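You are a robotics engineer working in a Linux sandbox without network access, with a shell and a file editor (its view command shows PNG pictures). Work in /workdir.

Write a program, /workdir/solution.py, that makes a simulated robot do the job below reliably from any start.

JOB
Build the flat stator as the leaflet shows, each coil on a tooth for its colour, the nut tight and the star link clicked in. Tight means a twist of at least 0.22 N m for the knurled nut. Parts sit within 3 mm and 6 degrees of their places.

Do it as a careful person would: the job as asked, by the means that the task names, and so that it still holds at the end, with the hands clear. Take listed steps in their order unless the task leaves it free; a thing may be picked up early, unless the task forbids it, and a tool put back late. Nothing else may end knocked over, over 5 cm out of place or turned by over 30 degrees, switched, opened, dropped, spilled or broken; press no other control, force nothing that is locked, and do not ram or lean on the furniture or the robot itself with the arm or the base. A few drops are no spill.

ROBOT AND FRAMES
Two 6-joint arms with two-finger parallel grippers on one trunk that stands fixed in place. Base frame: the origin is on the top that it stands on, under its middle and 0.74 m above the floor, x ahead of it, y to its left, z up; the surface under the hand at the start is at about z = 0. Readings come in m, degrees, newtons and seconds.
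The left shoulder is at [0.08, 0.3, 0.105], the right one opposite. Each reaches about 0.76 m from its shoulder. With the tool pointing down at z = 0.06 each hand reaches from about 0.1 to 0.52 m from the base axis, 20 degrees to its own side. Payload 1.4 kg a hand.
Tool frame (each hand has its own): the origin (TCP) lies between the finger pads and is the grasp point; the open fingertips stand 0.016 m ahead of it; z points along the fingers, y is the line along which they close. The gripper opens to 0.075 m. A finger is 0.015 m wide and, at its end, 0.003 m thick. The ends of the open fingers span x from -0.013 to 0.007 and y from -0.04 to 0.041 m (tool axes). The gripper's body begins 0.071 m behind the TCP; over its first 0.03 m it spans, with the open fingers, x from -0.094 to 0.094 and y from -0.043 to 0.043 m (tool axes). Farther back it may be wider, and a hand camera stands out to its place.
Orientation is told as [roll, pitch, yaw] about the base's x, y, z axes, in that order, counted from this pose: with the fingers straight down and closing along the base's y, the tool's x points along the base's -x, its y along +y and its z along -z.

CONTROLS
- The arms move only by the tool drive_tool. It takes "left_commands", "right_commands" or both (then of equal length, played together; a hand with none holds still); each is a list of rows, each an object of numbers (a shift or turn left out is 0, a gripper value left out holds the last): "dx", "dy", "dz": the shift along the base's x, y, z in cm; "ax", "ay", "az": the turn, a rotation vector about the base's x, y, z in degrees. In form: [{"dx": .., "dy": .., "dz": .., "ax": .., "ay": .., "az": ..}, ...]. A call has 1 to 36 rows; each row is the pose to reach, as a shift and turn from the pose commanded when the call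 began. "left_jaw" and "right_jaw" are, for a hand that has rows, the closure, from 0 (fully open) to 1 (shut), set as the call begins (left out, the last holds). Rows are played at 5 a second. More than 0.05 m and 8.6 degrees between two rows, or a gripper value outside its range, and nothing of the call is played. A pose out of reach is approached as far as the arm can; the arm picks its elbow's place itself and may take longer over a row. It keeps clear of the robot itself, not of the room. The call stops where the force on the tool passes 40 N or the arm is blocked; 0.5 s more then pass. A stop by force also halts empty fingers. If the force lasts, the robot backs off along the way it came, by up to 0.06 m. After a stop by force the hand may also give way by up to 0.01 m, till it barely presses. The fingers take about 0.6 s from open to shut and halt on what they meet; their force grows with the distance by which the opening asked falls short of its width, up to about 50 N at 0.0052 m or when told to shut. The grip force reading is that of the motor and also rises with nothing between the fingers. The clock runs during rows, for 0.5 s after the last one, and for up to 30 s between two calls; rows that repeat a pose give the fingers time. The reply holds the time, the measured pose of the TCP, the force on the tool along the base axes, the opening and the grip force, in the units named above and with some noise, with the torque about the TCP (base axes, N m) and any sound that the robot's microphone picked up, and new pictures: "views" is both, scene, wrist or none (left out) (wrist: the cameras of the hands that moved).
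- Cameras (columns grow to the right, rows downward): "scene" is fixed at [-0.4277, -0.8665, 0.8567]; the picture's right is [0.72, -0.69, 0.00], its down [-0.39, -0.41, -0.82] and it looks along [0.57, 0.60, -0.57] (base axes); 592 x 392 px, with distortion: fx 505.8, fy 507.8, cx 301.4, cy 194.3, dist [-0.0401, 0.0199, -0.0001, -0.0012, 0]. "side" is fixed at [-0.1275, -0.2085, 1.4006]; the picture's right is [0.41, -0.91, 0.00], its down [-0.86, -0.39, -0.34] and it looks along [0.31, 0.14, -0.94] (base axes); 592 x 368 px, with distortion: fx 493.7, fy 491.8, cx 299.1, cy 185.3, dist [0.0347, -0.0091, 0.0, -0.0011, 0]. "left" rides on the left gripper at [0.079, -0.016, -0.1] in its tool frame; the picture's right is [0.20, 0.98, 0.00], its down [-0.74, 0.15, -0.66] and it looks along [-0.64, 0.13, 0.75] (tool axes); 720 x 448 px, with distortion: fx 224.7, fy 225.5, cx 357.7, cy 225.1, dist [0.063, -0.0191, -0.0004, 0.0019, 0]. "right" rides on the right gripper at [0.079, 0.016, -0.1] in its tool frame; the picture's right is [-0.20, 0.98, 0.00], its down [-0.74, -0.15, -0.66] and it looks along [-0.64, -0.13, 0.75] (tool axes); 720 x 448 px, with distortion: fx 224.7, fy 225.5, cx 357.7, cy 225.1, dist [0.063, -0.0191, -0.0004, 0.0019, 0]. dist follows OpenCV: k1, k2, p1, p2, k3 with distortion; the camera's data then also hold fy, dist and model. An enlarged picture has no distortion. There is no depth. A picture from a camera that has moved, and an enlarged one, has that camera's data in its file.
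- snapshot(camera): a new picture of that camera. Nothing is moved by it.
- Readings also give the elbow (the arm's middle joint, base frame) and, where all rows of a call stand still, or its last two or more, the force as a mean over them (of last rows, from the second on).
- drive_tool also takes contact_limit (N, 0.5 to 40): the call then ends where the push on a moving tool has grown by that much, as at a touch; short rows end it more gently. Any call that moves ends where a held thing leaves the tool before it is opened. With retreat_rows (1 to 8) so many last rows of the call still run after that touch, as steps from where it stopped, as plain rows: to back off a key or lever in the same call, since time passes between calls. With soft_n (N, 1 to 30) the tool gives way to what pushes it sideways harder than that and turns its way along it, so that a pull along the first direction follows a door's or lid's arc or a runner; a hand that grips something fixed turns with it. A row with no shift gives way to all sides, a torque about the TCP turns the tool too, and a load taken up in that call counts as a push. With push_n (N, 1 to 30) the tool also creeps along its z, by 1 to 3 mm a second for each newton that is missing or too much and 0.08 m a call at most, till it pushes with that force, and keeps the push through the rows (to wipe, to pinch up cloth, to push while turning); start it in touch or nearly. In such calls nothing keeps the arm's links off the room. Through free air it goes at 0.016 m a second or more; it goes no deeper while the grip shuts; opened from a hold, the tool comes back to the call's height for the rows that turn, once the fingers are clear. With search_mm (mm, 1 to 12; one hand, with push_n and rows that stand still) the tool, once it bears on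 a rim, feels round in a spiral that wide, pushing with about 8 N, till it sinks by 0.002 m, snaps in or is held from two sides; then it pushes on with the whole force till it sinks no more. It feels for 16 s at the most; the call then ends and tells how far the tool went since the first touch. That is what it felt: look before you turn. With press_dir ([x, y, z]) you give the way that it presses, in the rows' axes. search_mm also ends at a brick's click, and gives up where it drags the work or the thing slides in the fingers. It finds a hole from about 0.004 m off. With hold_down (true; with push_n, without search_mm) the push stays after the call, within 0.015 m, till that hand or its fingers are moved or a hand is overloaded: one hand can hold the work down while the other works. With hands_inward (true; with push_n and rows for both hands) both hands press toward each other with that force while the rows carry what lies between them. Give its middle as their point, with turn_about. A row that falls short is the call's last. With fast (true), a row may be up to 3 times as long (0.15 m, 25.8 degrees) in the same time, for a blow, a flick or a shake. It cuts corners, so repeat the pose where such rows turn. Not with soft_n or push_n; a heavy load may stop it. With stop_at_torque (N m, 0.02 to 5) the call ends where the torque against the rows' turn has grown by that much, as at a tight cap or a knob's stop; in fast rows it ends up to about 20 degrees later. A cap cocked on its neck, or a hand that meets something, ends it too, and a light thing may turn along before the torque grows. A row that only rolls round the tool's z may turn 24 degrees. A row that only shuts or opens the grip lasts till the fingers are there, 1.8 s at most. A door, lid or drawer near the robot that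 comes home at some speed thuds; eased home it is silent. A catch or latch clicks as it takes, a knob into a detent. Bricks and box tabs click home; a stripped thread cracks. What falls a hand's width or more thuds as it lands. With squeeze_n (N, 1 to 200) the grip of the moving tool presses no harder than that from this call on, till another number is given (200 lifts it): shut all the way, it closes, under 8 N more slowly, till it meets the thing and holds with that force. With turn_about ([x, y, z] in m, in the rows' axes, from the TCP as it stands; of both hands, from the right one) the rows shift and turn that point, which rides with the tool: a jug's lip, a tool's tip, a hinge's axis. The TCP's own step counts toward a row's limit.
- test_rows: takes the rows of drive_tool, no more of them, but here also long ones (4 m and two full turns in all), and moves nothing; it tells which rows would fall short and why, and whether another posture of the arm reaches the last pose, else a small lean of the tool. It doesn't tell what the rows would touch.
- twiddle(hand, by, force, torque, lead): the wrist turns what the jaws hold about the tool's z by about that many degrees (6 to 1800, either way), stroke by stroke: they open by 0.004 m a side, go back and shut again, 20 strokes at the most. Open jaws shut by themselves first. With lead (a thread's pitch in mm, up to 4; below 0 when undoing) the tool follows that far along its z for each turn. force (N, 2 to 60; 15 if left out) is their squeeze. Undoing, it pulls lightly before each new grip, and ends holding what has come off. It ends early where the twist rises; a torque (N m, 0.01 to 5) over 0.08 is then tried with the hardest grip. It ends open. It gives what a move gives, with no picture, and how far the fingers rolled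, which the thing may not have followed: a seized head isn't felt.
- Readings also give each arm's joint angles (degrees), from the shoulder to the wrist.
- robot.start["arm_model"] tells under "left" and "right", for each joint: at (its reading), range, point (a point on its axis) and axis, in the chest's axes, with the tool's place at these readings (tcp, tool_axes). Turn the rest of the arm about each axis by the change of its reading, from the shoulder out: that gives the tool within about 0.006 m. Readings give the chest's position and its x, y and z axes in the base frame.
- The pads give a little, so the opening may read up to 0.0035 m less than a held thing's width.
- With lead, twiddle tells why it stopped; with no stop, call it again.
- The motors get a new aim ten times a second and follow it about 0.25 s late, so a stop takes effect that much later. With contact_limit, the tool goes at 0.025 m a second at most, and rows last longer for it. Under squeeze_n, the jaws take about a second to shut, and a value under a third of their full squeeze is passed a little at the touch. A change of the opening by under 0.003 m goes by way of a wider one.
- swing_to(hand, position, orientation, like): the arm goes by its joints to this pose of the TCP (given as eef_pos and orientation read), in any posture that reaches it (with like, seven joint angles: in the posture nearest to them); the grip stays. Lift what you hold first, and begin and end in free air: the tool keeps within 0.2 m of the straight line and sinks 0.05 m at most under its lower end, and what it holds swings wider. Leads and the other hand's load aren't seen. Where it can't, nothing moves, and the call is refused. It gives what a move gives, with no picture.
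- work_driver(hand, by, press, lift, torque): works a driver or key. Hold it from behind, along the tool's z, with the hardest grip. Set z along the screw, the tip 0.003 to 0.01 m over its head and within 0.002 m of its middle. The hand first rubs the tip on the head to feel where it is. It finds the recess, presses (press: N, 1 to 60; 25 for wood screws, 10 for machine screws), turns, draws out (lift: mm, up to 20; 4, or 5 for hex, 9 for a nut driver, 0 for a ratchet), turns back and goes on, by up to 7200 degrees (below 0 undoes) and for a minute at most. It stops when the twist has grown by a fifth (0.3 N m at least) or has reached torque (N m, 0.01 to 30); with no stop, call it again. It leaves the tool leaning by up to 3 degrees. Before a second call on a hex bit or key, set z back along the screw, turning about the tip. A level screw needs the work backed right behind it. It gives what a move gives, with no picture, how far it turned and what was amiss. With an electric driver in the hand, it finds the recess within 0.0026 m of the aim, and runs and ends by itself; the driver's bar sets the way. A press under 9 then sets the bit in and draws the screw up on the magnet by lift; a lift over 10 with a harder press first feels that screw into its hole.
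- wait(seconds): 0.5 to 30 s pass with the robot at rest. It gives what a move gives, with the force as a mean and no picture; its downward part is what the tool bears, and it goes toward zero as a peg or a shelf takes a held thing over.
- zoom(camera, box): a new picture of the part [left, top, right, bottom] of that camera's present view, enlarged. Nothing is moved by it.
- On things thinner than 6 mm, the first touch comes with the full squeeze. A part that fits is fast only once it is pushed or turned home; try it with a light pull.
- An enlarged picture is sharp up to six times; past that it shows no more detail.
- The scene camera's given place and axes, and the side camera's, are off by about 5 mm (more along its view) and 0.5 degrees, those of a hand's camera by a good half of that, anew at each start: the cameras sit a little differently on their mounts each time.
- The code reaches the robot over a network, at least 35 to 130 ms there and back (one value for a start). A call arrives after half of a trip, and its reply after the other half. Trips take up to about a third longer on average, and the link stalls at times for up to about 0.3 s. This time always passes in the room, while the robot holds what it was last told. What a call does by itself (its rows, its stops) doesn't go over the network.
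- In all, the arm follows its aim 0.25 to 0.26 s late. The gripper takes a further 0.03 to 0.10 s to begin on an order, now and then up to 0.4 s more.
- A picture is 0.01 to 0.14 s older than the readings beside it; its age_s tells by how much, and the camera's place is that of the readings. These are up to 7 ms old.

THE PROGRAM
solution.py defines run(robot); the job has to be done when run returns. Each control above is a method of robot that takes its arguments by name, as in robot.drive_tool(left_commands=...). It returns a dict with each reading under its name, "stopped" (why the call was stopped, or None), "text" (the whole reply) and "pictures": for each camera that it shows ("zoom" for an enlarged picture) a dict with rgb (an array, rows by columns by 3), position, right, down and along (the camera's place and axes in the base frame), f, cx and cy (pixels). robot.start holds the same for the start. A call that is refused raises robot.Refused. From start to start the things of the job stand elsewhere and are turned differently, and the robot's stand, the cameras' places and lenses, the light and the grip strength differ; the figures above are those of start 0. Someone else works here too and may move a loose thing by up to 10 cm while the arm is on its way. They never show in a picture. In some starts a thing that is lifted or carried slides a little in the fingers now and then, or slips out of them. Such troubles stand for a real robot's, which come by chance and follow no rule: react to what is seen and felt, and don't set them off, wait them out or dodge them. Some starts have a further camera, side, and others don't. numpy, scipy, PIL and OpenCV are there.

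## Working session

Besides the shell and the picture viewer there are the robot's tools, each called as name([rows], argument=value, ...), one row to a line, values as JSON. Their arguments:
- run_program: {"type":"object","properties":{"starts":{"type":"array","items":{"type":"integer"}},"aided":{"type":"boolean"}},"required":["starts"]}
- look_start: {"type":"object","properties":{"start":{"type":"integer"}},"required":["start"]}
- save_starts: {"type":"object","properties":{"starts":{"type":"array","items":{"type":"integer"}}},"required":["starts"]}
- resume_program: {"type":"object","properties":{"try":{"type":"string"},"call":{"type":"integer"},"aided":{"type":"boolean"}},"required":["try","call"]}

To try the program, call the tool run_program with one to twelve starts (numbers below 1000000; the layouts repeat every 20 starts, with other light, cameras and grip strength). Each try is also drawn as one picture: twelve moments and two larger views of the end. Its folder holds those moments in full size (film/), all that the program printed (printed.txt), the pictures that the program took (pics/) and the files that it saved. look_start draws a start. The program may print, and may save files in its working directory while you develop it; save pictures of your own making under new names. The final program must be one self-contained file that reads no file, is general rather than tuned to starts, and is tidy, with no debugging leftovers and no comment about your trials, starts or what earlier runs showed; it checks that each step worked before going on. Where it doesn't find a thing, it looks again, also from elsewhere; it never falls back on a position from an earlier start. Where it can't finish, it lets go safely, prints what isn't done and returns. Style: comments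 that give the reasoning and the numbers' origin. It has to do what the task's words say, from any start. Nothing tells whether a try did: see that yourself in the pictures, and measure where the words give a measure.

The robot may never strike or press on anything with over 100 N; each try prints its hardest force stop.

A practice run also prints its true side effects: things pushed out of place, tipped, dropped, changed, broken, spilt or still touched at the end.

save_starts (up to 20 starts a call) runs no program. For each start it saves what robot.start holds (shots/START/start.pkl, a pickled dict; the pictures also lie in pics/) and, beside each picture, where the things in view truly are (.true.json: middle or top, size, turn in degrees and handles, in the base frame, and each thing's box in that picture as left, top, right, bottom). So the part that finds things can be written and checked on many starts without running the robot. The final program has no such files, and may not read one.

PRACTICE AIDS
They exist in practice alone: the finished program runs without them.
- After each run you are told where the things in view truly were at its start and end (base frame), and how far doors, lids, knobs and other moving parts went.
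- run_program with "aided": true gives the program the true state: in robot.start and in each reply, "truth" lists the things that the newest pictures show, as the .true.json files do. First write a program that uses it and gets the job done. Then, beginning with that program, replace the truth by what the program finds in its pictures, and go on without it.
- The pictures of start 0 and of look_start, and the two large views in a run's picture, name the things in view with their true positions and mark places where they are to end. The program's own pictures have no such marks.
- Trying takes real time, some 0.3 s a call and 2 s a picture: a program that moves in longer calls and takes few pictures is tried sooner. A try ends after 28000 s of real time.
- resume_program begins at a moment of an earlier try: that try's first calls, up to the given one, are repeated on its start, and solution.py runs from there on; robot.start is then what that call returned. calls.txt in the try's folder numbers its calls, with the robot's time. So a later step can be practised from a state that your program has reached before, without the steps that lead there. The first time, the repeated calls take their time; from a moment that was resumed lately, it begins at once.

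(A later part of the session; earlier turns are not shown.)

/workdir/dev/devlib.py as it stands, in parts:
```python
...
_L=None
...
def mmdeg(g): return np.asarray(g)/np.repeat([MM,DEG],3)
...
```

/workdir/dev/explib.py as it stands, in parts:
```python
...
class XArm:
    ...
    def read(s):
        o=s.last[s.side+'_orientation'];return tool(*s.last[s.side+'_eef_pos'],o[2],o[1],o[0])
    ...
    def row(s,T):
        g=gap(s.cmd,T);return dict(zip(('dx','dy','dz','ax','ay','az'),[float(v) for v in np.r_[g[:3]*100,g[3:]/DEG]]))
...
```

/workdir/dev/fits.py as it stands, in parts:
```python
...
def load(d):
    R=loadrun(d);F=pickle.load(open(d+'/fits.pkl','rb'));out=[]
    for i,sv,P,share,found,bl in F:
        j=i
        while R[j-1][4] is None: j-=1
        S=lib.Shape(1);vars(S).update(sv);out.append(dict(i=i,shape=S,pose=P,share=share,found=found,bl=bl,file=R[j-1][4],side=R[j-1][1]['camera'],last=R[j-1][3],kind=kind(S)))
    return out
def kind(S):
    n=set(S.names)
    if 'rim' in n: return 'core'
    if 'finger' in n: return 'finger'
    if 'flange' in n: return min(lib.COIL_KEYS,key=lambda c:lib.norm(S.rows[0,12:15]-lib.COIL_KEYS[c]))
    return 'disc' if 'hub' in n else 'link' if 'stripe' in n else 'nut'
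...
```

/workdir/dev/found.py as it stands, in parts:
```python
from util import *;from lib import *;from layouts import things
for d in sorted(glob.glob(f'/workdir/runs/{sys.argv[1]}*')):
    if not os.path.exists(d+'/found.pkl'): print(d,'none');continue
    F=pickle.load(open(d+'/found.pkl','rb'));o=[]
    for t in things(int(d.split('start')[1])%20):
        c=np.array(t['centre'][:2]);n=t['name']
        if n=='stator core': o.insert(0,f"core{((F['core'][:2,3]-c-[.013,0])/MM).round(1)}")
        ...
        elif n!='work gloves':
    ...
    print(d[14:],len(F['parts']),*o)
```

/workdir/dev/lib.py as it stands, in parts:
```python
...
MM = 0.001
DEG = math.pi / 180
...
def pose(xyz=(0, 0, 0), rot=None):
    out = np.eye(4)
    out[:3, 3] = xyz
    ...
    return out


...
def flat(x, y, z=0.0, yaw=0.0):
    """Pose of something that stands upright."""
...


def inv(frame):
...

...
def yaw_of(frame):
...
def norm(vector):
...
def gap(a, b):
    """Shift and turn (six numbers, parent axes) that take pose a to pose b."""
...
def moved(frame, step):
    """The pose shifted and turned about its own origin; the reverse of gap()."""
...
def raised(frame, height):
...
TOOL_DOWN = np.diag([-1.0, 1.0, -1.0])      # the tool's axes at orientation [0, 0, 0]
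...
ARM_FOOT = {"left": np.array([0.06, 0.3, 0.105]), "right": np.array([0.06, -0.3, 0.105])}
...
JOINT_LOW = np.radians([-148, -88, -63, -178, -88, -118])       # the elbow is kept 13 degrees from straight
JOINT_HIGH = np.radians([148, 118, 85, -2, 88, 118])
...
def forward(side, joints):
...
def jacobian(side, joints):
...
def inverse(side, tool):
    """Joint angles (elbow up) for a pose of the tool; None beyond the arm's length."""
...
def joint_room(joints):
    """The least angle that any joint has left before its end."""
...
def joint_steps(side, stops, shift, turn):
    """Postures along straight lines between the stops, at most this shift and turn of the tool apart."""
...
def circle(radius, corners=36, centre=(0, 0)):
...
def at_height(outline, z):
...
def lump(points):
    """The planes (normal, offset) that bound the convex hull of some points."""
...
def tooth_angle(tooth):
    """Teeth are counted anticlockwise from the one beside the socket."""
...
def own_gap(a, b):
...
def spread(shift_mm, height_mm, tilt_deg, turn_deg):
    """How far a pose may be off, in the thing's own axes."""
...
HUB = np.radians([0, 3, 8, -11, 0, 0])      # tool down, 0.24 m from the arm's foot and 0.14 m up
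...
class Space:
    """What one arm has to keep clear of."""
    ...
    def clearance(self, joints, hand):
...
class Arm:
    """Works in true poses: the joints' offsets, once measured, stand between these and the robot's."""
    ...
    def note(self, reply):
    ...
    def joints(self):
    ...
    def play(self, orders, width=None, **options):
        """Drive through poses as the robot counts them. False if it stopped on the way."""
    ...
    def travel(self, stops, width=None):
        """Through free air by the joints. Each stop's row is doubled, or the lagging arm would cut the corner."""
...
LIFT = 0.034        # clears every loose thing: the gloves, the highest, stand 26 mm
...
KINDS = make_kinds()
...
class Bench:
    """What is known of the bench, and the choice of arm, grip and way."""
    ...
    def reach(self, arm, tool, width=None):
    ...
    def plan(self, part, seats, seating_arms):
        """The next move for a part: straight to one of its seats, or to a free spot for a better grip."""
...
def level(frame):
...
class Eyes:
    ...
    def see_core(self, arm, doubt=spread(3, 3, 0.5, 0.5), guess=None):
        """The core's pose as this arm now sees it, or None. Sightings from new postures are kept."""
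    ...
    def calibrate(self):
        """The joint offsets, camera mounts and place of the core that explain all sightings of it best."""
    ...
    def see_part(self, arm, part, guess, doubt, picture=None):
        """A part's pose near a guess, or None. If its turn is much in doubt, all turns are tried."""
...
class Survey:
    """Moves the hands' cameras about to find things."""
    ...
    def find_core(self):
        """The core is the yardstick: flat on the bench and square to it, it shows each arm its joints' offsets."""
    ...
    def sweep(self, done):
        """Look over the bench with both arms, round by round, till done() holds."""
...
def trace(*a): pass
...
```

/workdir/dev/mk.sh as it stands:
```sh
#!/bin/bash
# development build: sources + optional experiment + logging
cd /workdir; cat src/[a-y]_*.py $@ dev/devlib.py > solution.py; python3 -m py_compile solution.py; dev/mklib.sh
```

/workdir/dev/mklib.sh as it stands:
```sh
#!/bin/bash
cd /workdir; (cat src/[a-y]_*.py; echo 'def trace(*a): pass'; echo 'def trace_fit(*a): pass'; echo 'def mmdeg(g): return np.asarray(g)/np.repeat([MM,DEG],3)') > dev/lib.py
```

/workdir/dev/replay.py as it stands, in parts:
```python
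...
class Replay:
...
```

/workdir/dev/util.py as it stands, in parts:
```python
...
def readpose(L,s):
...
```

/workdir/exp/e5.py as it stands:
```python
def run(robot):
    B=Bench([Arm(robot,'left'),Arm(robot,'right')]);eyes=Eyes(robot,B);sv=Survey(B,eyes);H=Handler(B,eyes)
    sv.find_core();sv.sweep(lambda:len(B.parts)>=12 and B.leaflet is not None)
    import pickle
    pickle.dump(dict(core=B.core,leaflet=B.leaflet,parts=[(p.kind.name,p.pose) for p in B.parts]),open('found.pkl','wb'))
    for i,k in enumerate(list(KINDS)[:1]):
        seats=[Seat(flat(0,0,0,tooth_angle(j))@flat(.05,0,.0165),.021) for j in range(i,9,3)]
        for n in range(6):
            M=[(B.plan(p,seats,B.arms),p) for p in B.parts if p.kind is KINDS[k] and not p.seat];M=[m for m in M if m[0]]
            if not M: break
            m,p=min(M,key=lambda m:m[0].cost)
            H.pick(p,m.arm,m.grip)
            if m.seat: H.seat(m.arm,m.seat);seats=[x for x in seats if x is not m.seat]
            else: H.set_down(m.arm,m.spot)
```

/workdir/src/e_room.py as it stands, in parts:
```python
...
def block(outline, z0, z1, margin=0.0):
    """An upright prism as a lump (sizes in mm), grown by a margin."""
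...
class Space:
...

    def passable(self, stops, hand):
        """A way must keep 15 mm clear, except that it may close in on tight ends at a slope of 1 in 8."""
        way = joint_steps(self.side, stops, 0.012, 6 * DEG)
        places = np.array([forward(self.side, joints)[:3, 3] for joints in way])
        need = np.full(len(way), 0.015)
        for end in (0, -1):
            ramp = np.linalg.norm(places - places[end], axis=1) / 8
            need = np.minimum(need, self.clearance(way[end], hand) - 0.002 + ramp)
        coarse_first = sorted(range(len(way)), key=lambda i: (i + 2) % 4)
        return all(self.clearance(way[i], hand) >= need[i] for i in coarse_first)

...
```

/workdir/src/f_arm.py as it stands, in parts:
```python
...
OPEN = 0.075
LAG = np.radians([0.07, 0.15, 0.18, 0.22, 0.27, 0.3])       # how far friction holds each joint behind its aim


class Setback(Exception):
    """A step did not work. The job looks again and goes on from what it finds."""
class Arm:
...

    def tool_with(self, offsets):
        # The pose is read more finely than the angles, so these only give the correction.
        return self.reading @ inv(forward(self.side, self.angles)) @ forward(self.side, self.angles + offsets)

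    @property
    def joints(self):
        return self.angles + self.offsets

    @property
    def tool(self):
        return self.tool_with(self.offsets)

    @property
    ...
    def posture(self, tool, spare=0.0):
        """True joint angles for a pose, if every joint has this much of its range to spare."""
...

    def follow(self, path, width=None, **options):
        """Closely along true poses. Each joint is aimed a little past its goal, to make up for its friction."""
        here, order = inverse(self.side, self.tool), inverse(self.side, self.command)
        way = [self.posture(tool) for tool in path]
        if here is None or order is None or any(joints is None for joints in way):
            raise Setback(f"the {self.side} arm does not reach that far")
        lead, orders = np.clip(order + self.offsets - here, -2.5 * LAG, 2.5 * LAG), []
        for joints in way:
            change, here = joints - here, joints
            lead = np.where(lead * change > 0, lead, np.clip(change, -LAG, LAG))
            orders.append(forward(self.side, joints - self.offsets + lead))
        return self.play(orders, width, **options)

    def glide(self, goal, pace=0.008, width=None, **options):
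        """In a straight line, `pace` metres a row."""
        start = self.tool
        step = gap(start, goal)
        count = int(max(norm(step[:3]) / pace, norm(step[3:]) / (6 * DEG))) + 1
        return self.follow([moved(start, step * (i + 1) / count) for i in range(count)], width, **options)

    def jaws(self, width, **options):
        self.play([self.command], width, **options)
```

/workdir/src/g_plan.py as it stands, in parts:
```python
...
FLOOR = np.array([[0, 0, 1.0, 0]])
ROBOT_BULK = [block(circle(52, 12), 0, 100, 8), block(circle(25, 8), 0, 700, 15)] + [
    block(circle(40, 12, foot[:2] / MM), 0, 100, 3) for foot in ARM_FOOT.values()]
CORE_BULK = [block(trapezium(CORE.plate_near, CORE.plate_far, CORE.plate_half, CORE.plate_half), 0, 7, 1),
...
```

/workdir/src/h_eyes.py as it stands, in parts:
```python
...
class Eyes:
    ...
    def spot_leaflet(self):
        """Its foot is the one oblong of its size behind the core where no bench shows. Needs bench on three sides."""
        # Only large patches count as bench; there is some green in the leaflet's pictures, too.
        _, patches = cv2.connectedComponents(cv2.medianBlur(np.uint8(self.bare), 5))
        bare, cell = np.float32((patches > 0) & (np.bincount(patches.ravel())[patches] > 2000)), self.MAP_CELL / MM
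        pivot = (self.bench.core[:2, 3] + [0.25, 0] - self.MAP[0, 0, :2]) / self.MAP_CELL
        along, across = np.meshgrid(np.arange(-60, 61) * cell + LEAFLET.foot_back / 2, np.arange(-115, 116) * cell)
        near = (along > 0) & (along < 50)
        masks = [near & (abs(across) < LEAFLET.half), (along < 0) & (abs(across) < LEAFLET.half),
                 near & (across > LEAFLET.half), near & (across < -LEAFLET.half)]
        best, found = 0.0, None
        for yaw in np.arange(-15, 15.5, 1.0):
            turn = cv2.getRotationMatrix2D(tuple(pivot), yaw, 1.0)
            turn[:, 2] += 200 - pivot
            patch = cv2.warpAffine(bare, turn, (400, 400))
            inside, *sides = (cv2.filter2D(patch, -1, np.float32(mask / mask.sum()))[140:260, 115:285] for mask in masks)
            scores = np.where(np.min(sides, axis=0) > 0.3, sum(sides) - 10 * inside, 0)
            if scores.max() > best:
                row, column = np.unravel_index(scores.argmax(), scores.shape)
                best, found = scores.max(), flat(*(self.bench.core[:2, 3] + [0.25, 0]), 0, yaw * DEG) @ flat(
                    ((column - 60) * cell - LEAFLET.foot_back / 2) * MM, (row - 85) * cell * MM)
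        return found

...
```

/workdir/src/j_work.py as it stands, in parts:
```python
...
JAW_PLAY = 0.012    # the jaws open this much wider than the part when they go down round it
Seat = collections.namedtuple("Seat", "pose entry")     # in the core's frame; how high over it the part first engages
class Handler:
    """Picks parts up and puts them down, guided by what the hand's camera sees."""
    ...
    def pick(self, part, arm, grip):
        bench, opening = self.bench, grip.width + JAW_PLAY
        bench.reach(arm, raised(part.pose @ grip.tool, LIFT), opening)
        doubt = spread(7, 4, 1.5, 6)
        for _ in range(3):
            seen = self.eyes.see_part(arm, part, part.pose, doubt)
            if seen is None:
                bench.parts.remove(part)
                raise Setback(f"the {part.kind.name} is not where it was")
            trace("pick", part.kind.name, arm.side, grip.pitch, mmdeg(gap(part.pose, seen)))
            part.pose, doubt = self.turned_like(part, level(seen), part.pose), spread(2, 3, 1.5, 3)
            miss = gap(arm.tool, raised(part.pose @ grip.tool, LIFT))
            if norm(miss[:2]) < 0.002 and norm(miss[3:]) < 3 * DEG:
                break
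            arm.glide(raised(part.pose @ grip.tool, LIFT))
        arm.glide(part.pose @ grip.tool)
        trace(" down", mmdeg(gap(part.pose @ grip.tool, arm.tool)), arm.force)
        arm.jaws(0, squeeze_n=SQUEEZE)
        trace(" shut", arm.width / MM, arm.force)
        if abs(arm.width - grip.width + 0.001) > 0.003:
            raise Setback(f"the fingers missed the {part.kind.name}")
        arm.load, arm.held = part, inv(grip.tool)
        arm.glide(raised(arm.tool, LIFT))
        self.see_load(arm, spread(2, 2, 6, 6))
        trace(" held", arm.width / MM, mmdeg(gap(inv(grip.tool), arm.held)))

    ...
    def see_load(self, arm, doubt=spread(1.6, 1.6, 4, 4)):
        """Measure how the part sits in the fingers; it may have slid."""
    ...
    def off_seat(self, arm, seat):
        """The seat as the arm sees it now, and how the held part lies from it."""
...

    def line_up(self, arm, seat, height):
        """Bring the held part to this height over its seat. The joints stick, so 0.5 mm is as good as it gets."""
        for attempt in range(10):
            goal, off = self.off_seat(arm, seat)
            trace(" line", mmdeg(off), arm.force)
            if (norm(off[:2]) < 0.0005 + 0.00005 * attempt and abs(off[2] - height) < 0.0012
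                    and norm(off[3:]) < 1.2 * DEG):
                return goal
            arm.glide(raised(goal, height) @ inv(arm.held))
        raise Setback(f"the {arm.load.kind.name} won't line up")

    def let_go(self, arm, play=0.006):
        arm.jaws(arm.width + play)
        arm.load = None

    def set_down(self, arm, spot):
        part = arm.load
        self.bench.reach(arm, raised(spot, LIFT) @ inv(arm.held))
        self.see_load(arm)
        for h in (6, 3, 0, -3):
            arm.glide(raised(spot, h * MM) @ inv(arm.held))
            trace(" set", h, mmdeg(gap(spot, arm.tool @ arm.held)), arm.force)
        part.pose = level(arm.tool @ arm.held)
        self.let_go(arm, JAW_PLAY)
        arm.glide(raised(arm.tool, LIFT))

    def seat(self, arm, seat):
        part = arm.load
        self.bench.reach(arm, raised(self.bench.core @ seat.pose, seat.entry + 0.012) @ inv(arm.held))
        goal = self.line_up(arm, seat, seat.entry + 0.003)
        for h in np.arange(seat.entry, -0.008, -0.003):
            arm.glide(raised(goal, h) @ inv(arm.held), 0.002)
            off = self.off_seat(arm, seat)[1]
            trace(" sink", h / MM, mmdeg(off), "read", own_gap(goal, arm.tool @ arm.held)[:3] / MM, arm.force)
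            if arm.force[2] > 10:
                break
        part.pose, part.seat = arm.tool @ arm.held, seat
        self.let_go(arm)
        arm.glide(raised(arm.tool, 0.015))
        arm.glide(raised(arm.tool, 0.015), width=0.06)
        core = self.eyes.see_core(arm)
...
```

```bash
cd /workdir/dev; python3 found.py 008; tail -n +13 ../runs/008_start2/trace.txt | cut -c1-150
```

```text
008_start2 13 core[-0.6 -1.2] leaf[ 55. -51.   0.] 1/-0 2/-0 1/0 5/-0 0/-0 1/0 2/0 1/0 5/0 7 3 1/1
80 pick red coil right 0 [-0.7  0.4  0.9 -0.3  0.3  0.1]
81  down [-1.1 -1.  -2.2 -0.   0.2  0.2] [-0.6  1.3  1.2]
82  shut 33.30 [ 0.4  0.2 -0.2]
84  held 33.30 [-0.2  0.4 -2.3  0.   0.4  0.2]
87  line [-0.2  0.1 31.4 -0.   0.1 -0.3] [-2.9 -4.5 -1.6]
90  line [-0.5  0.1 22.5  0.   0.2 -0. ] [ 1.3 -0.3  0.9]
93  line [ 1.5 -0.  24.   0.  -0.  -0. ] [-2.5 -3.  -1.8]
96  line [-0.7 -0.1 22.7  0.   0.3  0. ] [ 1.7  3.3 -0.5]
99  line [-1.2 -0.  23.7  0.   0.2  0. ] [-0.8 -0.7 -1.7]
102  line [ 1.6 -0.2 24.1 -0.  -0.1  0.1] [-2.2 -3.8 -2. ]
105  line [ 0.1 -0.1 22.7  0.   0.2  0.1] [ 1.7  3.3 -0.1]
108  line [ 0.7 -0.1 23.5 -0.   0.   0.1] [ 2.1  3.8 -1.1]
111  sink 21.00 [-0.4 -0.  21.1  0.   0.1  0.1] read [-0.2  0.6 20.8] [ 2.5  2.7 -0.2]
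114  sink 18.00 [-0.5 -0.  17.6  0.1  0.   0.1] read [-0.4 -0.2 16.6] [0.5 0.7 0.9]
117  sink 15.00 [-0.5  0.  16.6  0.1 -0.   0.1] read [-0.6  0.  16.1] [-0.6 -0.1  0.9]
120  sink 12.00 [-0.3 -0.  11.   0.   0.2  0.1] read [-0.5  0.  10.4] [-0.2  0.1  1. ]
123  sink 9.00 [-0.5  0.   9.3  0.1  0.2  0.1] read [-0.7  0.2  8.9] [0.5 1.5 1.5]
126  sink 6.00 [ 0.3  0.   5.3  0.1  0.  -0.1] read [ 0.4 -0.1  4.8] [1.  2.6 0. ]
129  sink 3.00 [-0.1  0.2  3.6  0.1  0.3  0.2] read [-0.1  0.7  3. ] [-0.8 -1.3  0.7]
132  sink 0.00 [-0.8  0.4 -2.1  0.3  1.1  0.7] read [-1.1  0.3 -2. ] [3.  2.9 1.2]
135  sink -3.00 [ 1.2  3.7 -5.4 -0.7 -1.1 -0.8] read [ 1.1  3.9 -5.4] [1.9 4.2 2.8]
138  sink -6.00 [ 1.2  3.7 -5.1  0.6  0.1 -0.1] read [ 0.5  2.1 -5.9] [-4.3 -2.8  2.6]
143  seated [ 0.9  2.8 -5.6 -0.6 -0.2  0. ]
143 cal 13 0.77 [267.4 -51.2] [ 0.7  1.   0.   1.5 -0.6 -2.4] [-0.5  0.3  0.2  0.7  0.  -0.5]
146 pick red coil left 0 [-3.8  0.9 -1.   0.3  0.6 -0.1]
148 pick red coil left 0 [-0.3 -0.7  0.8  0.2  0.5 -0.2]
149  down [-1.  -1.  -0.9 -0.2 -0.4 -0.3] [0.1 0.7 1.4]
150  shut 33.30 [-0.4  0.3  0.6]
152  held 33.30 [ 0.6 -1.2 -1.7  0.9  0.4  0.6]
155  line [ 1.5  0.2 30.1 -0.2  0.3 -0.3] [ 1.8 -6.8  0.9]
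158  line [ 0.6  1.4 24.2  0.2  0.1 -0. ] [-1.1  0.2  1.3]
161  line [ 0.2  0.1 23.   0.  -0.   0.1] [ 0.1 -1.   1.5]
164  sink 21.00 [ 0.1 -0.  20.3 -0.1 -0.2 -0.1] read [ 0.6  0.4 20.3] [ 0.2 -2.2  0.3]
167  sink 18.00 [ 0.1  0.1 16.   0.   0.1  0.3] read [ 0.5  0.6 16.4] [ 1.3 -3.9  0.1]
170  sink 15.00 [-0.1 -0.2 13.6 -0.2 -0.   0.3] read [ 0.1 -0.3 13. ] [-2.4  4.3 -2.5]
173  sink 12.00 [-0.3 -0.1 11.8 -0.3 -0.1  0.1] read [ 0.3  0.  11.6] [-2.3  5.  -1.9]
176  sink 9.00 [-0.1 -0.4  7.8  0.2 -0.  -0. ] read [-0.   0.   8.3] [ 2.1 -5.7  0. ]
179  sink 6.00 [-0.3  0.5  7.2  0.3  0.  -0. ] read [-0.   0.5  7. ] [ 0.  -0.2  2.1]
182  sink 3.00 [-0.2 -0.2  0.9 -0.  -0.2  0. ] read [-0.1 -0.1  0.5] [ 0.6 -1.6  1.3]
185  sink 0.00 [-0.3  3.6 -4.2 -0.   0.   0.2] read [ 0.7  4.1 -4. ] [ 0.3 -2.7  0.1]
188  sink -3.00 [-0.3  3.1 -5.   1.   0.2  0.4] read [-0.1  2.3 -4.8] [ 1.4 -5.8  1.2]
191  sink -6.00 [-0.1  3.  -4.9  0.8 -0.3  0.2] read [ 0.2  1.9 -4.9] [-2.2  0.5 -0.7]
196  seated [-2.   4.2 -8.7 -0.9 -0.1  0. ]
196 cal 14 0.81 [267.7 -51.7] [ 0.7  1.1 -0.2  1.5 -0.7 -2.4] [-0.6  0.2  0.2  0.7  0.  -0.6]
198 pick red coil left -10 [-3.7 -6.2  4.6 -0.2  0.4 -0.3]
200 pick red coil left -10 [-0.2 -0.2  0.1 -0.3  0.3 -0. ]
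201  down [ 0.2  0.9 -0.2  0.1  0.1 -0. ] [-0.4  0.   1.4]
202  shut 33.20 [ 0.6  1.6 -0.7]
204  held 33.20 [-1.  -0.9 -1.2 -0.4 -0.4  0.3]
```

```bash
cd /workdir/dev; python3 fits.py 008_start2 | cut -c 500-2400; python3 fits.py 008_start2 107 108 134 143 187 196
```

```text
:nut0.83/112 71:dis0.20/39 74:lin0.00/0 77:dis0.00/0 80:red1.00/173 84:red1.00/145 86:red1.00/145 87:cor0.95/307 89:red0.99/144 90:cor0.94/290 92:red0.99/143 93:cor0.93/275 95:red0.98/142 96:cor0.94/285 98:red0.99/144 99:cor0.94/290 101:red0.99/143 102:cor0.93/275 104:red0.99/143 105:cor0.93/279 107:red0.98/142 108:cor0.93/277 110:red0.99/144 111:cor0.94/289 113:red0.99/144 114:cor0.94/292 116:red0.99/144 117:cor0.94/292 119:red1.00/145 120:cor0.94/273 122:red1.00/145 123:cor0.93/274 125:red1.00/145 126:cor0.95/273 128:red1.00/145 129:cor0.97/262 131:red0.99/89 132:cor0.97/257 134:red1.00/74 135:cor0.97/256 137:red1.00/56 138:cor0.96/241 142:cor0.93/272 143:red1.00/105 146:red1.00/154 148:red1.00/162 152:red0.94/137 154:red0.97/141 155:cor0.95/317 157:red0.98/142 158:cor0.96/315 160:red0.97/141 161:cor0.95/315 163:red1.00/145 164:cor0.95/317 166:red1.00/145 167:cor0.96/323 169:red1.00/145 170:cor0.94/312 172:red1.00/145 173:cor0.95/316 175:red1.00/145 176:cor0.92/314 178:red1.00/145 179:cor0.93/315 181:red0.99/118 182:cor0.93/307 184:red1.00/91 185:cor0.92/314 187:red1.00/73 188:cor0.92/310 190:red1.00/73 191:cor0.91/306 195:cor0.95/356 196:red0.63/68 198:red1.00/183 200:red1.00/183 204:red0.89/140
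```

View /workdir/dev/m.png

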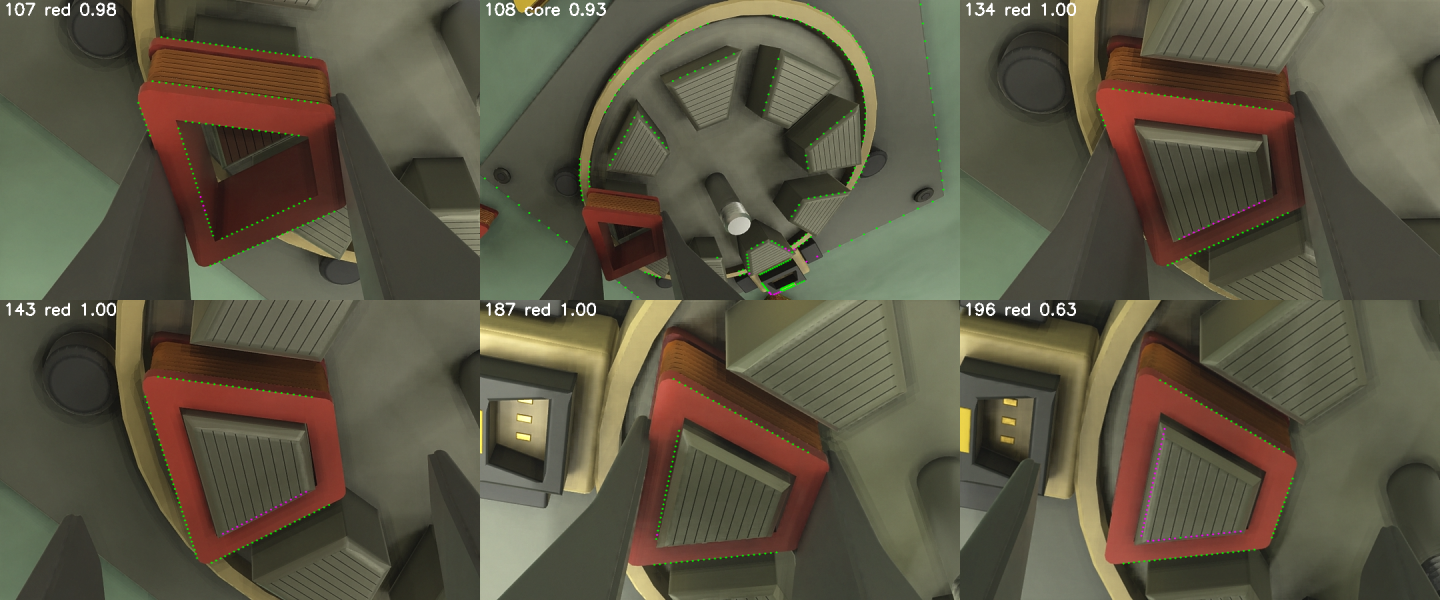

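```bash
cd /workdir/dev; cat >> util.py <<'E'
def track(d):
    """(call number, side, kwargs, command, reply) of each drive"""
    import lib
    d=glob.glob('/workdir/runs/'+d)[0];C=pickle.load(open(d+'/log.pkl','rb'));cmd={s:readpose(C[0][2],s) for s in('left','right')};out=[]
    for i,(n,kw,r) in enumerate(C):
        for s in cmd:
            if n=='drive_tool' and s+'_commands' in kw and 'refused' not in r:
                w=kw[s+'_commands'][-1];cmd[s]=lib.moved(cmd[s],np.array([w.get(k,0) for k in ('dx','dy','dz','ax','ay','az')])*[.01,.01,.01,lib.DEG,lib.DEG,lib.DEG])
                out.append((i,s,kw,cmd[s],r))
                if r['stopped']: cmd[s]=readpose(r,s)
    return out
E
cat > t.py <<'E'
from util import *;from lib import *
q0=None
for i,s,kw,c,r in track('008_start2'):
    if 84<i<112 or 152<i<162:
        q=inverse(s,readpose(r,s));qc=inverse(s,c)
        if i in(85,153): q0=q
        print(i,len(kw[s+'_commands']),round(r['t'],1),'cmd',(qc-q0)[:5]/DEG,'read',(q-q0)[:5]/DEG,'tau',(-jacobian(s,q).T@np.r_[r[s+'_force'],r[s+'_ft_torque']])[:5])
E
python3 t.py; cat > t.py <<'E'
from replay import *;from lib import *;import lib
exec(open('../exp/e5.py').read().replace("open('found.pkl','wb')","open('/dev/null','wb')"))
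o=Eyes.spot_leaflet
def f(s): r=o(s);print(None if r is None else (r[:2,3]/MM,round(yaw_of(r)/DEG)),end=' ');cv2.imwrite('m.png',np.uint8(s.bare.T[::-1,::-1])*255);return r
Eyes.spot_leaflet=f
o2=Space.route
def g(s,a,b,h):
    r=o2(s,a,b,h)
    if r is None:
        print('\n',a/DEG,b/DEG,s.clearance(a,h),s.clearance(b,h));hub=np.r_[a[0],HUB[1:5],a[5]]
        for e in (hub,inverse(s.side,raised(forward(s.side,a),.06)),b): print([round(s.clearance(q,h)/MM) for q in np.linspace(a,e,12)])
    return r
Space.route=g
try: run(Replay('008_start2'))
except (Setback,End): pass
E
python3 t.py
```

```text
85 21 103.2 cmd [-0.08 -0.08 -0.21  0.12 -0.04] read [0. 0. 0. 0. 0.] tau [ 0.27 -0.77 -1.92 -1.34  0.09]
88 1 104.1 cmd [-0.11  0.22  1.73 -2.03 -0.06] read [-0.02  0.26  1.66 -1.92 -0.  ] tau [ 0.48  0.3   0.31  0.07 -0.26]
91 1 105.0 cmd [-0.11  0.08  1.39 -1.76  0.02] read [-0.14  0.38  1.13 -1.7  -0.01] tau [-0.01 -0.74 -1.5  -0.9   0.17]
94 1 105.9 cmd [-0.15 -0.25  1.86 -1.89  0.03] read [-0.17  0.25  1.54 -1.68 -0.  ] tau [-0.27 -0.04  0.91  0.88  0.08]
97 1 106.8 cmd [-0.13 -0.36  1.88 -2.02  0.04] read [-0.11 -0.08  1.77 -1.79 -0.01] tau [-0.05 -0.65 -0.73 -0.27  0.14]
100 1 107.7 cmd [-0.08  0.13  1.37 -2.07  0.05] read [-0.07  0.3   1.21 -1.81 -0.02] tau [ 0.25 -0.9  -1.77 -1.1   0.03]
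103 1 108.6 cmd [-0.04 -0.12  1.76 -2.11  0.05] read [ 0.    0.27  1.46 -1.83 -0.01] tau [-0.28  0.06  0.98  0.85  0.1 ]
106 1 109.5 cmd [ 0.03 -0.37  1.82 -2.11  0.05] read [ 0.06  0.22  1.35 -1.77 -0.01] tau [-0.3  -0.19  0.98  1.08  0.08]
109 2 110.6 cmd [ 0.07 -0.24  2.5  -2.75 -0.03] read [ 0.17  0.12  2.12 -2.43 -0.01] tau [ 0.09  0.06  0.96  0.86 -0.09]
153 14 143.7 cmd [ 0.02 -0.11 -0.08  0.11 -0.36] read [0. 0. 0. 0. 0.] tau [ 0.46  0.46  1.88  1.62 -0.14]
156 1 144.6 cmd [ 0.37  0.22  1.37 -1.61  0.6 ] read [ 0.16  0.09  1.37 -1.75  0.34] tau [ 0.35  0.43  0.11 -0.21 -0.11]
159 1 145.5 cmd [ 0.46  0.25  1.45 -1.44  0.61] read [ 0.34  0.14  1.52 -1.68  0.45] tau [0.11 0.56 0.56 0.17 0.02]
(array([495.31, -77.61]), 1) (array([497.85, -79.92]), 2) (array([497.85, -79.92]), 2) (array([497.85, -79.92]), 2) (array([495.31, -77.61]), 1) (array([494.86, -85.22]), 0) (array([494.86, -85.22]), 0) (array([494.86, -85.22]), 0) (array([494.86, -85.22]), 0) (array([494.86, -85.22]), 0) 
 [-89.19 -20.67  43.75 -29.09   8.33  53.15] [-60.76  46.42 -40.39  -5.76   9.6   89.05] 0.003431211695322775 0.011499999999999755
[3, 0, -4, -7, -11, -14, -14, -14, -21, -23, -26, -32]
[3, 3, 3, 3, 3, 3, 3, 3, 3, 3, 3, 3]
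[3, 5, 0, -2, 4, 23, 49, 41, 22, 14, 8, 11]
```

View /workdir/dev/m.png

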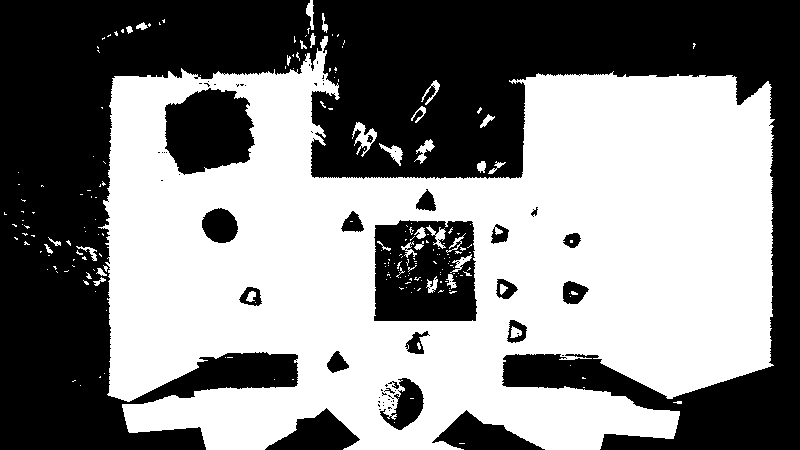

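```bash
cd /workdir && python3 - <<'E'
p='src/h_eyes.py';s=open(p).read()
s=s.replace("[140:260, 115:285]","[115:286, 140:261]")
open(p,'w').write(s)
p='src/g_plan.py';s=open(p).read()
s=s.replace('''ROBOT_BULK = [block(circle(52, 12), 0, 100, 8), block(circle(25, 8), 0, 700, 15)] + [
    block(circle(40, 12, foot[:2] / MM), 0, 100, 3) for foot in ARM_FOOT.values()]''','''MAST = lump(np.vstack([at_height(circle(36, 8), 80), at_height(circle(36, 8, (-120, 0)), 700)]) * MM)
ROBOT_BULK = [block(circle(52, 12), 0, 100, 8), MAST] + [
    block(circle(40, 12, foot[:2] / MM), 0, 100, 3) for foot in ARM_FOOT.values()]''')
open(p,'w').write(s)
p='src/e_room.py';s=open(p).read()
i=s.index("    def passable")
s=s[:i]+'''    def passable(self, stops, hand, slope):
        """A way must keep 15 mm clear, except that it may close in on tight ends at this slope."""
        way = joint_steps(self.side, stops, 0.012, 6 * DEG)
        places = np.array([forward(self.side, joints)[:3, 3] for joints in way])
        need = np.full(len(way), 0.015)
        for end in (0, -1):
            ramp = np.linalg.norm(places - places[end], axis=1) * slope
            need = np.minimum(need, self.clearance(way[end], hand) - 0.002 + ramp)
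        coarse_first = sorted(range(len(way)), key=lambda i: (i + 2) % 4)
        return all(self.clearance(way[i], hand) >= need[i] for i in coarse_first)

    def route(self, start, goal, hand):
        """The shortest clear way that draws up or back from both ends; failing that, one by random stops."""
        dice = np.random.default_rng(0)

        def retreats(joints):
            hub = np.concatenate([joints[:1], HUB[1:5], joints[5:]])
            above = [inverse(self.side, raised(forward(self.side, joints), up)) for up in (0.03, 0.06)]
            above = [stop for stop in above if joint_room(stop) > 4 * DEG]
            return ([[]] + [[stop] for stop in above] + [[stop, hub] for stop in above[:1]]
                    + [[joints + share * (hub - joints)] for share in (0.3, 0.6, 1.0)])

        def stray(joints):
            near = joints + dice.uniform() * (HUB - joints) * [0, 1, 1, 1, 1, 0]
            near += dice.normal(size=6) * np.radians([20, 12, 12, 12, 10, 30])
            return np.clip(near, JOINT_LOW + 5 * DEG, JOINT_HIGH - 5 * DEG)

        def length(stops):
            return np.linalg.norm(np.diff(stops, axis=0), axis=1).sum()

        outs, ins = retreats(start), retreats(goal)
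        plain = sorted(([start, *out, *back[::-1], goal] for out in outs for back in ins), key=length)
        detours = sorted(([start, *outs[i % 2], stray(start), stray(goal), *ins[i // 2 % 2], goal] for i in range(150)),
                         key=length)
        for ways, slope in ((plain, 1 / 8), (plain, 1 / 30), (detours, 1 / 30)):
            for stops in ways:
                if self.passable(stops, hand, slope):
                    return stops
        return None
'''
open(p,'w').write(s)
E
cat > exp/e6.py <<'E'
def run(robot):
    a=Arm(robot,'right');T=pose((0.3,-0.2,0.09),TOOL_DOWN);a.travel([a.joints,inverse('right',T)])
    def e(): return (a.reading[:3,3]-T[:3,3])[[0,2]]/MM
    for d in [0,0,0,0,1,2,3,2,1,0,0.5,1,1.5,4,0]:
        a.play([pose((d*MM,0,0))@T]);o=[e()]
        for k in (.5,.5,2): a.note(robot.wait(seconds=k));o.append(e())
        trace('x',d,o,a.force)
    for d in [1,2,3,2,1,0]:
        c=a.command;g=gap(c,pose((d*MM,0,0))@T);a.play([moved(c,g*k) for k in(.25,.5,.75,1)]);o=[e()]
        for k in (.5,2): a.note(robot.wait(seconds=k));o.append(e())
        trace('slow',d,o,a.force)
    for d in [-3,-6,-9,-12,-11,-10,-9]:
        a.play([pose((0,0,d*MM))@T]);o=[e()]
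        for k in (.5,2): a.note(robot.wait(seconds=k));o.append(e())
        trace('z',d,o,a.force)
E
dev/mk.sh exp/e6.py
```

```text
(no output)
```

run_program(starts=[2], aided=true)

```text
start 2: the program ran to its end; ended at 142 s after 100 calls; force stops 0; side effects: none; picture: runs/009_start2/film.png
truly, at the start (base frame, m): coil middle [0.074, 0.127, 0.01], turned -52.0 degrees; coil middle [0.134, -0.233, 0.01], turned 83.0 degrees; coil middle [0.208, 0.294, 0.01], turned 168.0 degrees; coil middle [0.21, -0.342, 0.01], turned -20.0 degrees; coil middle [0.11, -0.027, 0.01], turned -72.0 degrees; coil middle [0.33, -0.2, 0.01], turned 79.0 degrees; coil middle [0.354, 0.094, 0.01], turned 179.0 degrees; coil middle [0.396, -0.053, 0.01], turned 171.0 degrees; coil middle [0.219, -0.209, 0.01], turned -27.0 degrees; clamp disc middle [0.352, 0.356, 0.008], turned -28.0 degrees; knurled nut middle [0.316, -0.339, 0.007], turned 0.0 degrees; star link middle [0.372, -0.263, 0.012], turned 176.0 degrees; work gloves middle [0.524, 0.398, 0.013], turned -82.0 degrees; leaflet middle [0.536, -0.034, 0.133], turned -90.0 degrees; stator core middle [0.255, -0.05, 0.031], turned -90.0 degrees
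truly, at the end (base frame, m): coil middle [0.074, 0.127, 0.01], turned -52.0 degrees; coil middle [0.134, -0.233, 0.01], turned 83.0 degrees; coil middle [0.208, 0.294, 0.01], turned 168.0 degrees; coil middle [0.21, -0.342, 0.01], turned -20.0 degrees; coil middle [0.11, -0.027, 0.01], turned -72.0 degrees; coil middle [0.33, -0.2, 0.01], turned 79.0 degrees; coil middle [0.354, 0.094, 0.01], turned 179.0 degrees; coil middle [0.396, -0.053, 0.01], turned 171.0 degrees; coil middle [0.219, -0.209, 0.01], turned -27.0 degrees; clamp disc middle [0.352, 0.356, 0.008], turned -28.0 degrees; knurled nut middle [0.316, -0.339, 0.007], turned 0.0 degrees; star link middle [0.372, -0.263, 0.012], turned 176.0 degrees; stator core middle [0.255, -0.05, 0.031], turned -90.0 degrees; work gloves middle [0.524, 0.398, 0.013], turned -82.0 degrees; leaflet middle [0.536, -0.034, 0.133], turned -90.0 degrees
calls 101 wall 69 cpu 0
```

```bash
cd /workdir/dev; cat ../runs/009_start2/trace.txt | cut -c1-150
```

```text
5 x 0 [0.  0.8] [0.  0.8] [-0.1  0.8] [-0.1  0.8] [1.6 0.9 0.9]
9 x 0 [-0.2  0.8] [-0.2  0.8] [-0.2  0.8] [-0.2  0.8] [2.5 1.2 0. ]
13 x 0 [-0.2  0.8] [-0.2  0.8] [-0.2  0.8] [-0.3  0.8] [1.8 0.9 0.5]
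17 x 0 [-0.3  0.8] [-0.3  0.8] [-0.3  0.8] [-0.3  0.8] [ 0.9  0.7 -0.1]
21 x 1 [0.7 0.3] [0.7 0.4] [0.7 0.4] [0.7 0.4] [-0.3  1.6 -0.3]
25 x 2 [ 1.3 -0.3] [ 1.2 -0.2] [ 1.2 -0.2] [ 1.2 -0.2] [1.1 0.3 1.3]
29 x 3 [2.1 0.1] [2.1 0.1] [2.2 0.1] [2.3 0.2] [-2.2 -0.7 -0.5]
33 x 2 [2.  0.3] [2.  0.3] [1.9 0.3] [1.9 0.2] [1.1 0.8 1.2]
37 x 1 [ 0.7 -0.2] [ 0.7 -0.2] [ 0.6 -0.2] [ 0.6 -0.3] [ 2.5  0.8 -0.7]
41 x 0 [-0.8 -0.4] [-0.8 -0.4] [-0.9 -0.4] [-0.9 -0.5] [ 2.1  1.  -0.4]
45 x 0.50 [-0.9 -0.5] [-0.8 -0.5] [-0.8 -0.5] [-0.7 -0.4] [-0.2  0.1 -1.1]
49 x 1 [0. 0.] [0.1 0. ] [0.1 0. ] [0.2 0.1] [-2.  -1.1 -0.3]
53 x 1.50 [0.2 0.1] [0.3 0.1] [0.3 0.1] [0.4 0.1] [-2.2 -0.8  0.2]
57 x 4 [3.4 0.2] [3.5 0.3] [3.5 0.3] [3.6 0.3] [-3.2  0.3 -0.8]
61 x 0 [1.1 0. ] [1.1 0. ] [1. 0.] [ 1.  -0.1] [2.2 0.9 0.8]
64 slow 1 [ 0.6 -0.2] [ 0.7 -0.3] [ 0.7 -0.3] [2.9 0.9 0.6]
67 slow 2 [ 1.1 -0.2] [ 1.1 -0.2] [ 1.2 -0.4] [-1.6 -1.5 -0.6]
70 slow 3 [ 2.8 -0.1] [ 2.9 -0.1] [3. 0.] [-2.6 -1.1 -1.4]
73 slow 2 [ 2.3 -0.2] [2.1 0. ] [ 2.1 -0.1] [2.5 1.1 0. ]
76 slow 1 [ 0.9 -1.2] [ 1.  -1.1] [ 1.1 -1. ] [1.  0.4 0. ]
79 slow 0 [ 0.7 -0.7] [ 0.7 -0.7] [ 0.6 -0.7] [1.9 0.6 1.2]
82 z -3 [-0.5 -3.2] [-0.6 -3.2] [-0.7 -3.2] [0.9 1.5 1.2]
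85 z -6 [-0.8 -6.2] [-0.9 -6.2] [-1.  -6.2] [1.6 0.7 0.7]
88 z -9 [-0.7 -9.2] [-0.8 -9.2] [-0.9 -9.3] [1.  0.3 1.2]
91 z -12 [ -1.4 -11.7] [ -1.5 -11.7] [ -1.6 -11.8] [1.7 0.5 0.9]
94 z -11 [ -0.3 -10.7] [ -0.2 -10.7] [ -0.1 -10.6] [-1.2  0.  -0.1]
97 z -10 [ -0.1 -10.6] [ -0.1 -10.6] [  0.  -10.6] [-0.6 -0.9 -0.7]
100 z -9 [ 0.7 -9.3] [ 0.8 -9.3] [ 0.9 -9.3] [-1.7 -1.2 -1. ]
```

```bash
cd /workdir && python3 - <<'E'
p='src/f_arm.py';s=open(p).read()
s=s.replace('''LAG = np.radians([0.07, 0.15, 0.18, 0.22, 0.27, 0.3])       # how far friction holds each joint behind its aim
''','')
i=s.index("    def follow(");j=s.index("    def glide(")
s=s[:i]+'''    def follow(self, path, width=None, **options):
        """Along true poses, one a row."""
        way = [self.posture(tool) for tool in path]
        if any(joints is None for joints in way):
            raise Setback(f"the {self.side} arm does not reach that far")
        return self.play([forward(self.side, joints - self.offsets) for joints in way], width, **options)

'''+s[j:]
s=s.replace("        start = self.tool\n","        start = self.aim\n")
s=s.replace('''    def tool_with(self, offsets):
        # The pose is read more finely than the angles, so these only give the correction.
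        return self.reading @ inv(forward(self.side, self.angles)) @ forward(self.side, self.angles + offsets)

''','')
s=s.replace('''        return self.tool_with(self.offsets)
''','''        # The pose is read more finely than the angles, so these only give the correction.
        return self.reading @ inv(forward(self.side, self.angles)) @ forward(self.side, self.joints)

    @property
    def aim(self):
        """Where the tool would be if nothing held it back."""
        return self.command @ inv(self.reading) @ self.tool
''')
s=s.replace('''    def jaws(self''','''    def rise(self, height, pace=0.008, **options):
        return self.glide(raised(self.aim, height), pace, **options)

    def jaws(self''')
open(p,'w').write(s)

p='src/j_work.py';s=open(p).read()
i=s.index("    def line_up(")
s=s[:i]+'''    def line_up(self, arm, seat, height):
        """Bring the held part to this height over its seat, and return the seat's pose.

        Each move ends some 0.6 mm off at random, so small errors are only partly made good.
        """
        for attempt in range(10):
            goal, off = self.off_seat(arm, seat)
            trace(" line", mmdeg(off), arm.force)
            if (norm(off[:2]) < 0.0006 + 0.00005 * attempt and abs(off[2] - height) < 0.0015
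                    and norm(off[3:]) < 1.2 * DEG):
                return goal
            tool = raised(goal, height) @ inv(arm.held)
            miss = gap(arm.tool, tool)
            arm.glide(tool if norm(miss[:3]) > 0.003 else moved(arm.aim, 0.7 * miss), 0.004)
        raise Setback(f"the {arm.load.kind.name} won't line up")

    def let_go(self, arm, play=0.006):
        arm.load.pose = arm.tool @ arm.held
        arm.jaws(arm.width + play)
        arm.load = None

    def set_down(self, arm, spot):
        part = arm.load
        self.bench.reach(arm, raised(spot, LIFT) @ inv(arm.held))
        self.see_load(arm)
        arm.glide(raised(spot, 0.005) @ inv(arm.held))
        arm.glide(raised(spot, -0.002) @ inv(arm.held), 0.002)
        trace(" set", mmdeg(gap(spot, arm.tool @ arm.held)), arm.force)
        self.let_go(arm, JAW_PLAY)
        part.pose = level(part.pose)
        arm.rise(LIFT)

    def enter(self, arm, seat, depth):
        """Start the held part on to its seat, this deep. If it catches on the edge, it is lifted and aimed anew."""
        self.bench.reach(arm, raised(self.bench.core @ seat.pose, seat.entry + 0.012) @ inv(arm.held))
        for _ in range(5):
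            goal = self.line_up(arm, seat, seat.entry + 0.003)
            arm.rise(seat.entry - depth - self.height(arm, goal), 0.0015)
            trace(" enter", mmdeg(own_gap(goal, arm.tool @ arm.held)), arm.force)
            if self.height(arm, goal) < seat.entry - depth / 2:
                return goal
            arm.rise(depth + 0.003)
        raise Setback(f"the {arm.load.kind.name} won't go on")

    @staticmethod
    def height(arm, goal):
        return (arm.tool @ arm.held)[2, 3] - goal[2, 3]

    def slip_on(self, arm, seat):
        goal = self.enter(arm, seat, 0.007)
        arm.rise(-0.001 - self.height(arm, goal), 0.004, contact_limit=12)
        trace(" home", mmdeg(own_gap(goal, arm.tool @ arm.held)), arm.force)
        self.leave(arm, seat)

    def leave(self, arm, seat):
        part = arm.load
        self.let_go(arm)
        part.seat = seat
        arm.rise(0.018, 0.005)
        arm.rise(0.018, width=0.06)
        core = self.eyes.see_core(arm)
        seen = self.eyes.see_part(arm, part, core @ seat.pose, spread(0.5, 2, 2, 2))
        if seen is not None:
            trace(" seated", mmdeg(own_gap(core @ seat.pose, seen)))
        part.pose = self.bench.core @ seat.pose
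        self.eyes.calibrate()
'''
s=s.replace("arm.glide(raised(arm.tool, LIFT))","arm.rise(LIFT)")
open(p,'w').write(s)
E
cat > src/k_job.py <<'E'


# ------------------------------------------------------------------ the job

def make_seats():
    """The leaflet's steps in their order: red on the tooth by the socket, then yellow and blue anticlockwise."""
    seats = {colour: [Seat(flat(0, 0, 0, tooth_angle(tooth)) @ flat(0.05, 0, 0.014), 0.0233) for tooth in range(i, 9, 3)]
             for i, colour in enumerate(("red", "yellow", "blue"))}
    seats["disc"] = [Seat(flat(0, 0, 0.034, yaw * DEG), 0.0245) for yaw in range(0, 360, 20)]
    seats["nut"] = [Seat(flat(0, 0, 0.049, yaw * DEG), 0.0095) for yaw in range(0, 360, 20)]
    seats["link"] = [Seat(flat(-0.0911, 0, 0.0206), 0.0067)]
    return seats


SEATS = make_seats()


class Job:
    def __init__(self, robot):
        self.bench = Bench([Arm(robot, "left"), Arm(robot, "right")])
        self.eyes = Eyes(robot, self.bench)
        self.survey, self.handler = Survey(self.bench, self.eyes), Handler(self.bench, self.eyes)

    def fetch(self, name):
        B, H = self.bench, self.handler
        while True:
            seats = [seat for seat in SEATS[name] if all(part.seat is not seat for part in B.parts)]
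            M = [(B.plan(p, seats, B.arms), p) for p in B.parts if p.kind is KINDS[name] and not p.seat]
            m, p = min((m for m in M if m[0]), key=lambda m: m[0].cost)
            H.pick(p, m.arm, m.grip)
            if m.seat:
                return m
            H.set_down(m.arm, m.spot)


def run(robot):
    job = Job(robot)
    job.survey.find_core()
    job.survey.sweep(lambda: len(job.bench.parts) >= 12 and job.bench.leaflet is not None)
    trace_state(job)
    for name in ["red"] * 3 + ["yellow"] * 3 + ["blue"] * 3 + ["disc"]:
        while True:
            try:
                m = job.fetch(name)
                break
            except Setback as e:
                trace("SETBACK", e)
                if "not where" not in str(e): raise
        job.handler.slip_on(m.arm, m.seat)
        trace_state(job)
E
cat >> dev/devlib.py <<'E'
import io as _io, base64 as _b64, zlib as _z
def _named():
    d={k:v for k,v in globals().items() if isinstance(v,type) and v.__module__==__name__}
    d.update({('K',k):v for k,v in KINDS.items()});d.update({('S',k,i):s for k,v in SEATS.items() for i,s in enumerate(v)});d['robot']=_L
    return d
def trace_state(job):
    N={id(v):k for k,v in _named().items()}
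    class P(_pk.Pickler):
        def persistent_id(s,o):
            if isinstance(o,np.ndarray) and o.dtype==np.uint8 and o.ndim==3: return ('Z',o.shape)
            return N.get(id(o))
    f=_io.BytesIO();P(f).dump(job);_L.states[len(_L.calls)-1]=_b64.b64encode(_z.compress(f.getvalue()));_pk.dump(_L.states,open('states.pkl','wb'));trace('STATE')
    if len(_L.states)==1:
        B=job.bench;_pk.dump(dict(core=B.core,leaflet=B.leaflet,parts=[(p.kind.name,p.pose) for p in B.parts]),open('found.pkl','wb'))
def load_state(b):
    N=_named()
    class U(_pk.Unpickler):
        def persistent_load(s,k): return np.zeros(k[1],np.uint8) if k[0]=='Z' else N[k]
    return U(_io.BytesIO(_z.decompress(_b64.b64decode(b)))).load()
E
sed -i "s/echo 'def trace_fit/echo 'def trace_state(*a): pass'; echo 'def trace_fit/" dev/mklib.sh
cat > dev/mkres.sh <<'E'
#!/bin/bash
# mkres.sh RUN CALL exp/file.py : build for resume_program; the experiment calls load_state(STATE)
cd /workdir; python3 -c "
import pickle;print('STATE=',pickle.load(open('runs/$1/states.pkl','rb'))[$2])" > /tmp/state.py; dev/mk.sh /tmp/state.py $3
E
chmod +x dev/mkres.sh; dev/mk.sh; cd dev;  python3 fits.py 008_start2 | cut -c 200-520
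```

```text
94/379 35:red0.95/221 36:red1.00/180 37:blu1.00/173 38:blu1.00/173 39:lin0.92/163 40:yel0.89/207 41:yel1.00/73 44:yel0.14/25 45:dis0.17/25 46:dis0.99/162 47:nut0.90/117 50:dis0.18/34 53:red0.99/114 54:blu1.00/183 57:yel1.00/135 63:lin0.32/50 64:lin0.31/48 65:yel0.11/20 66:dis0.19/30 67:dis0.17/33 68:nut0.83/112 71:dis0.
```

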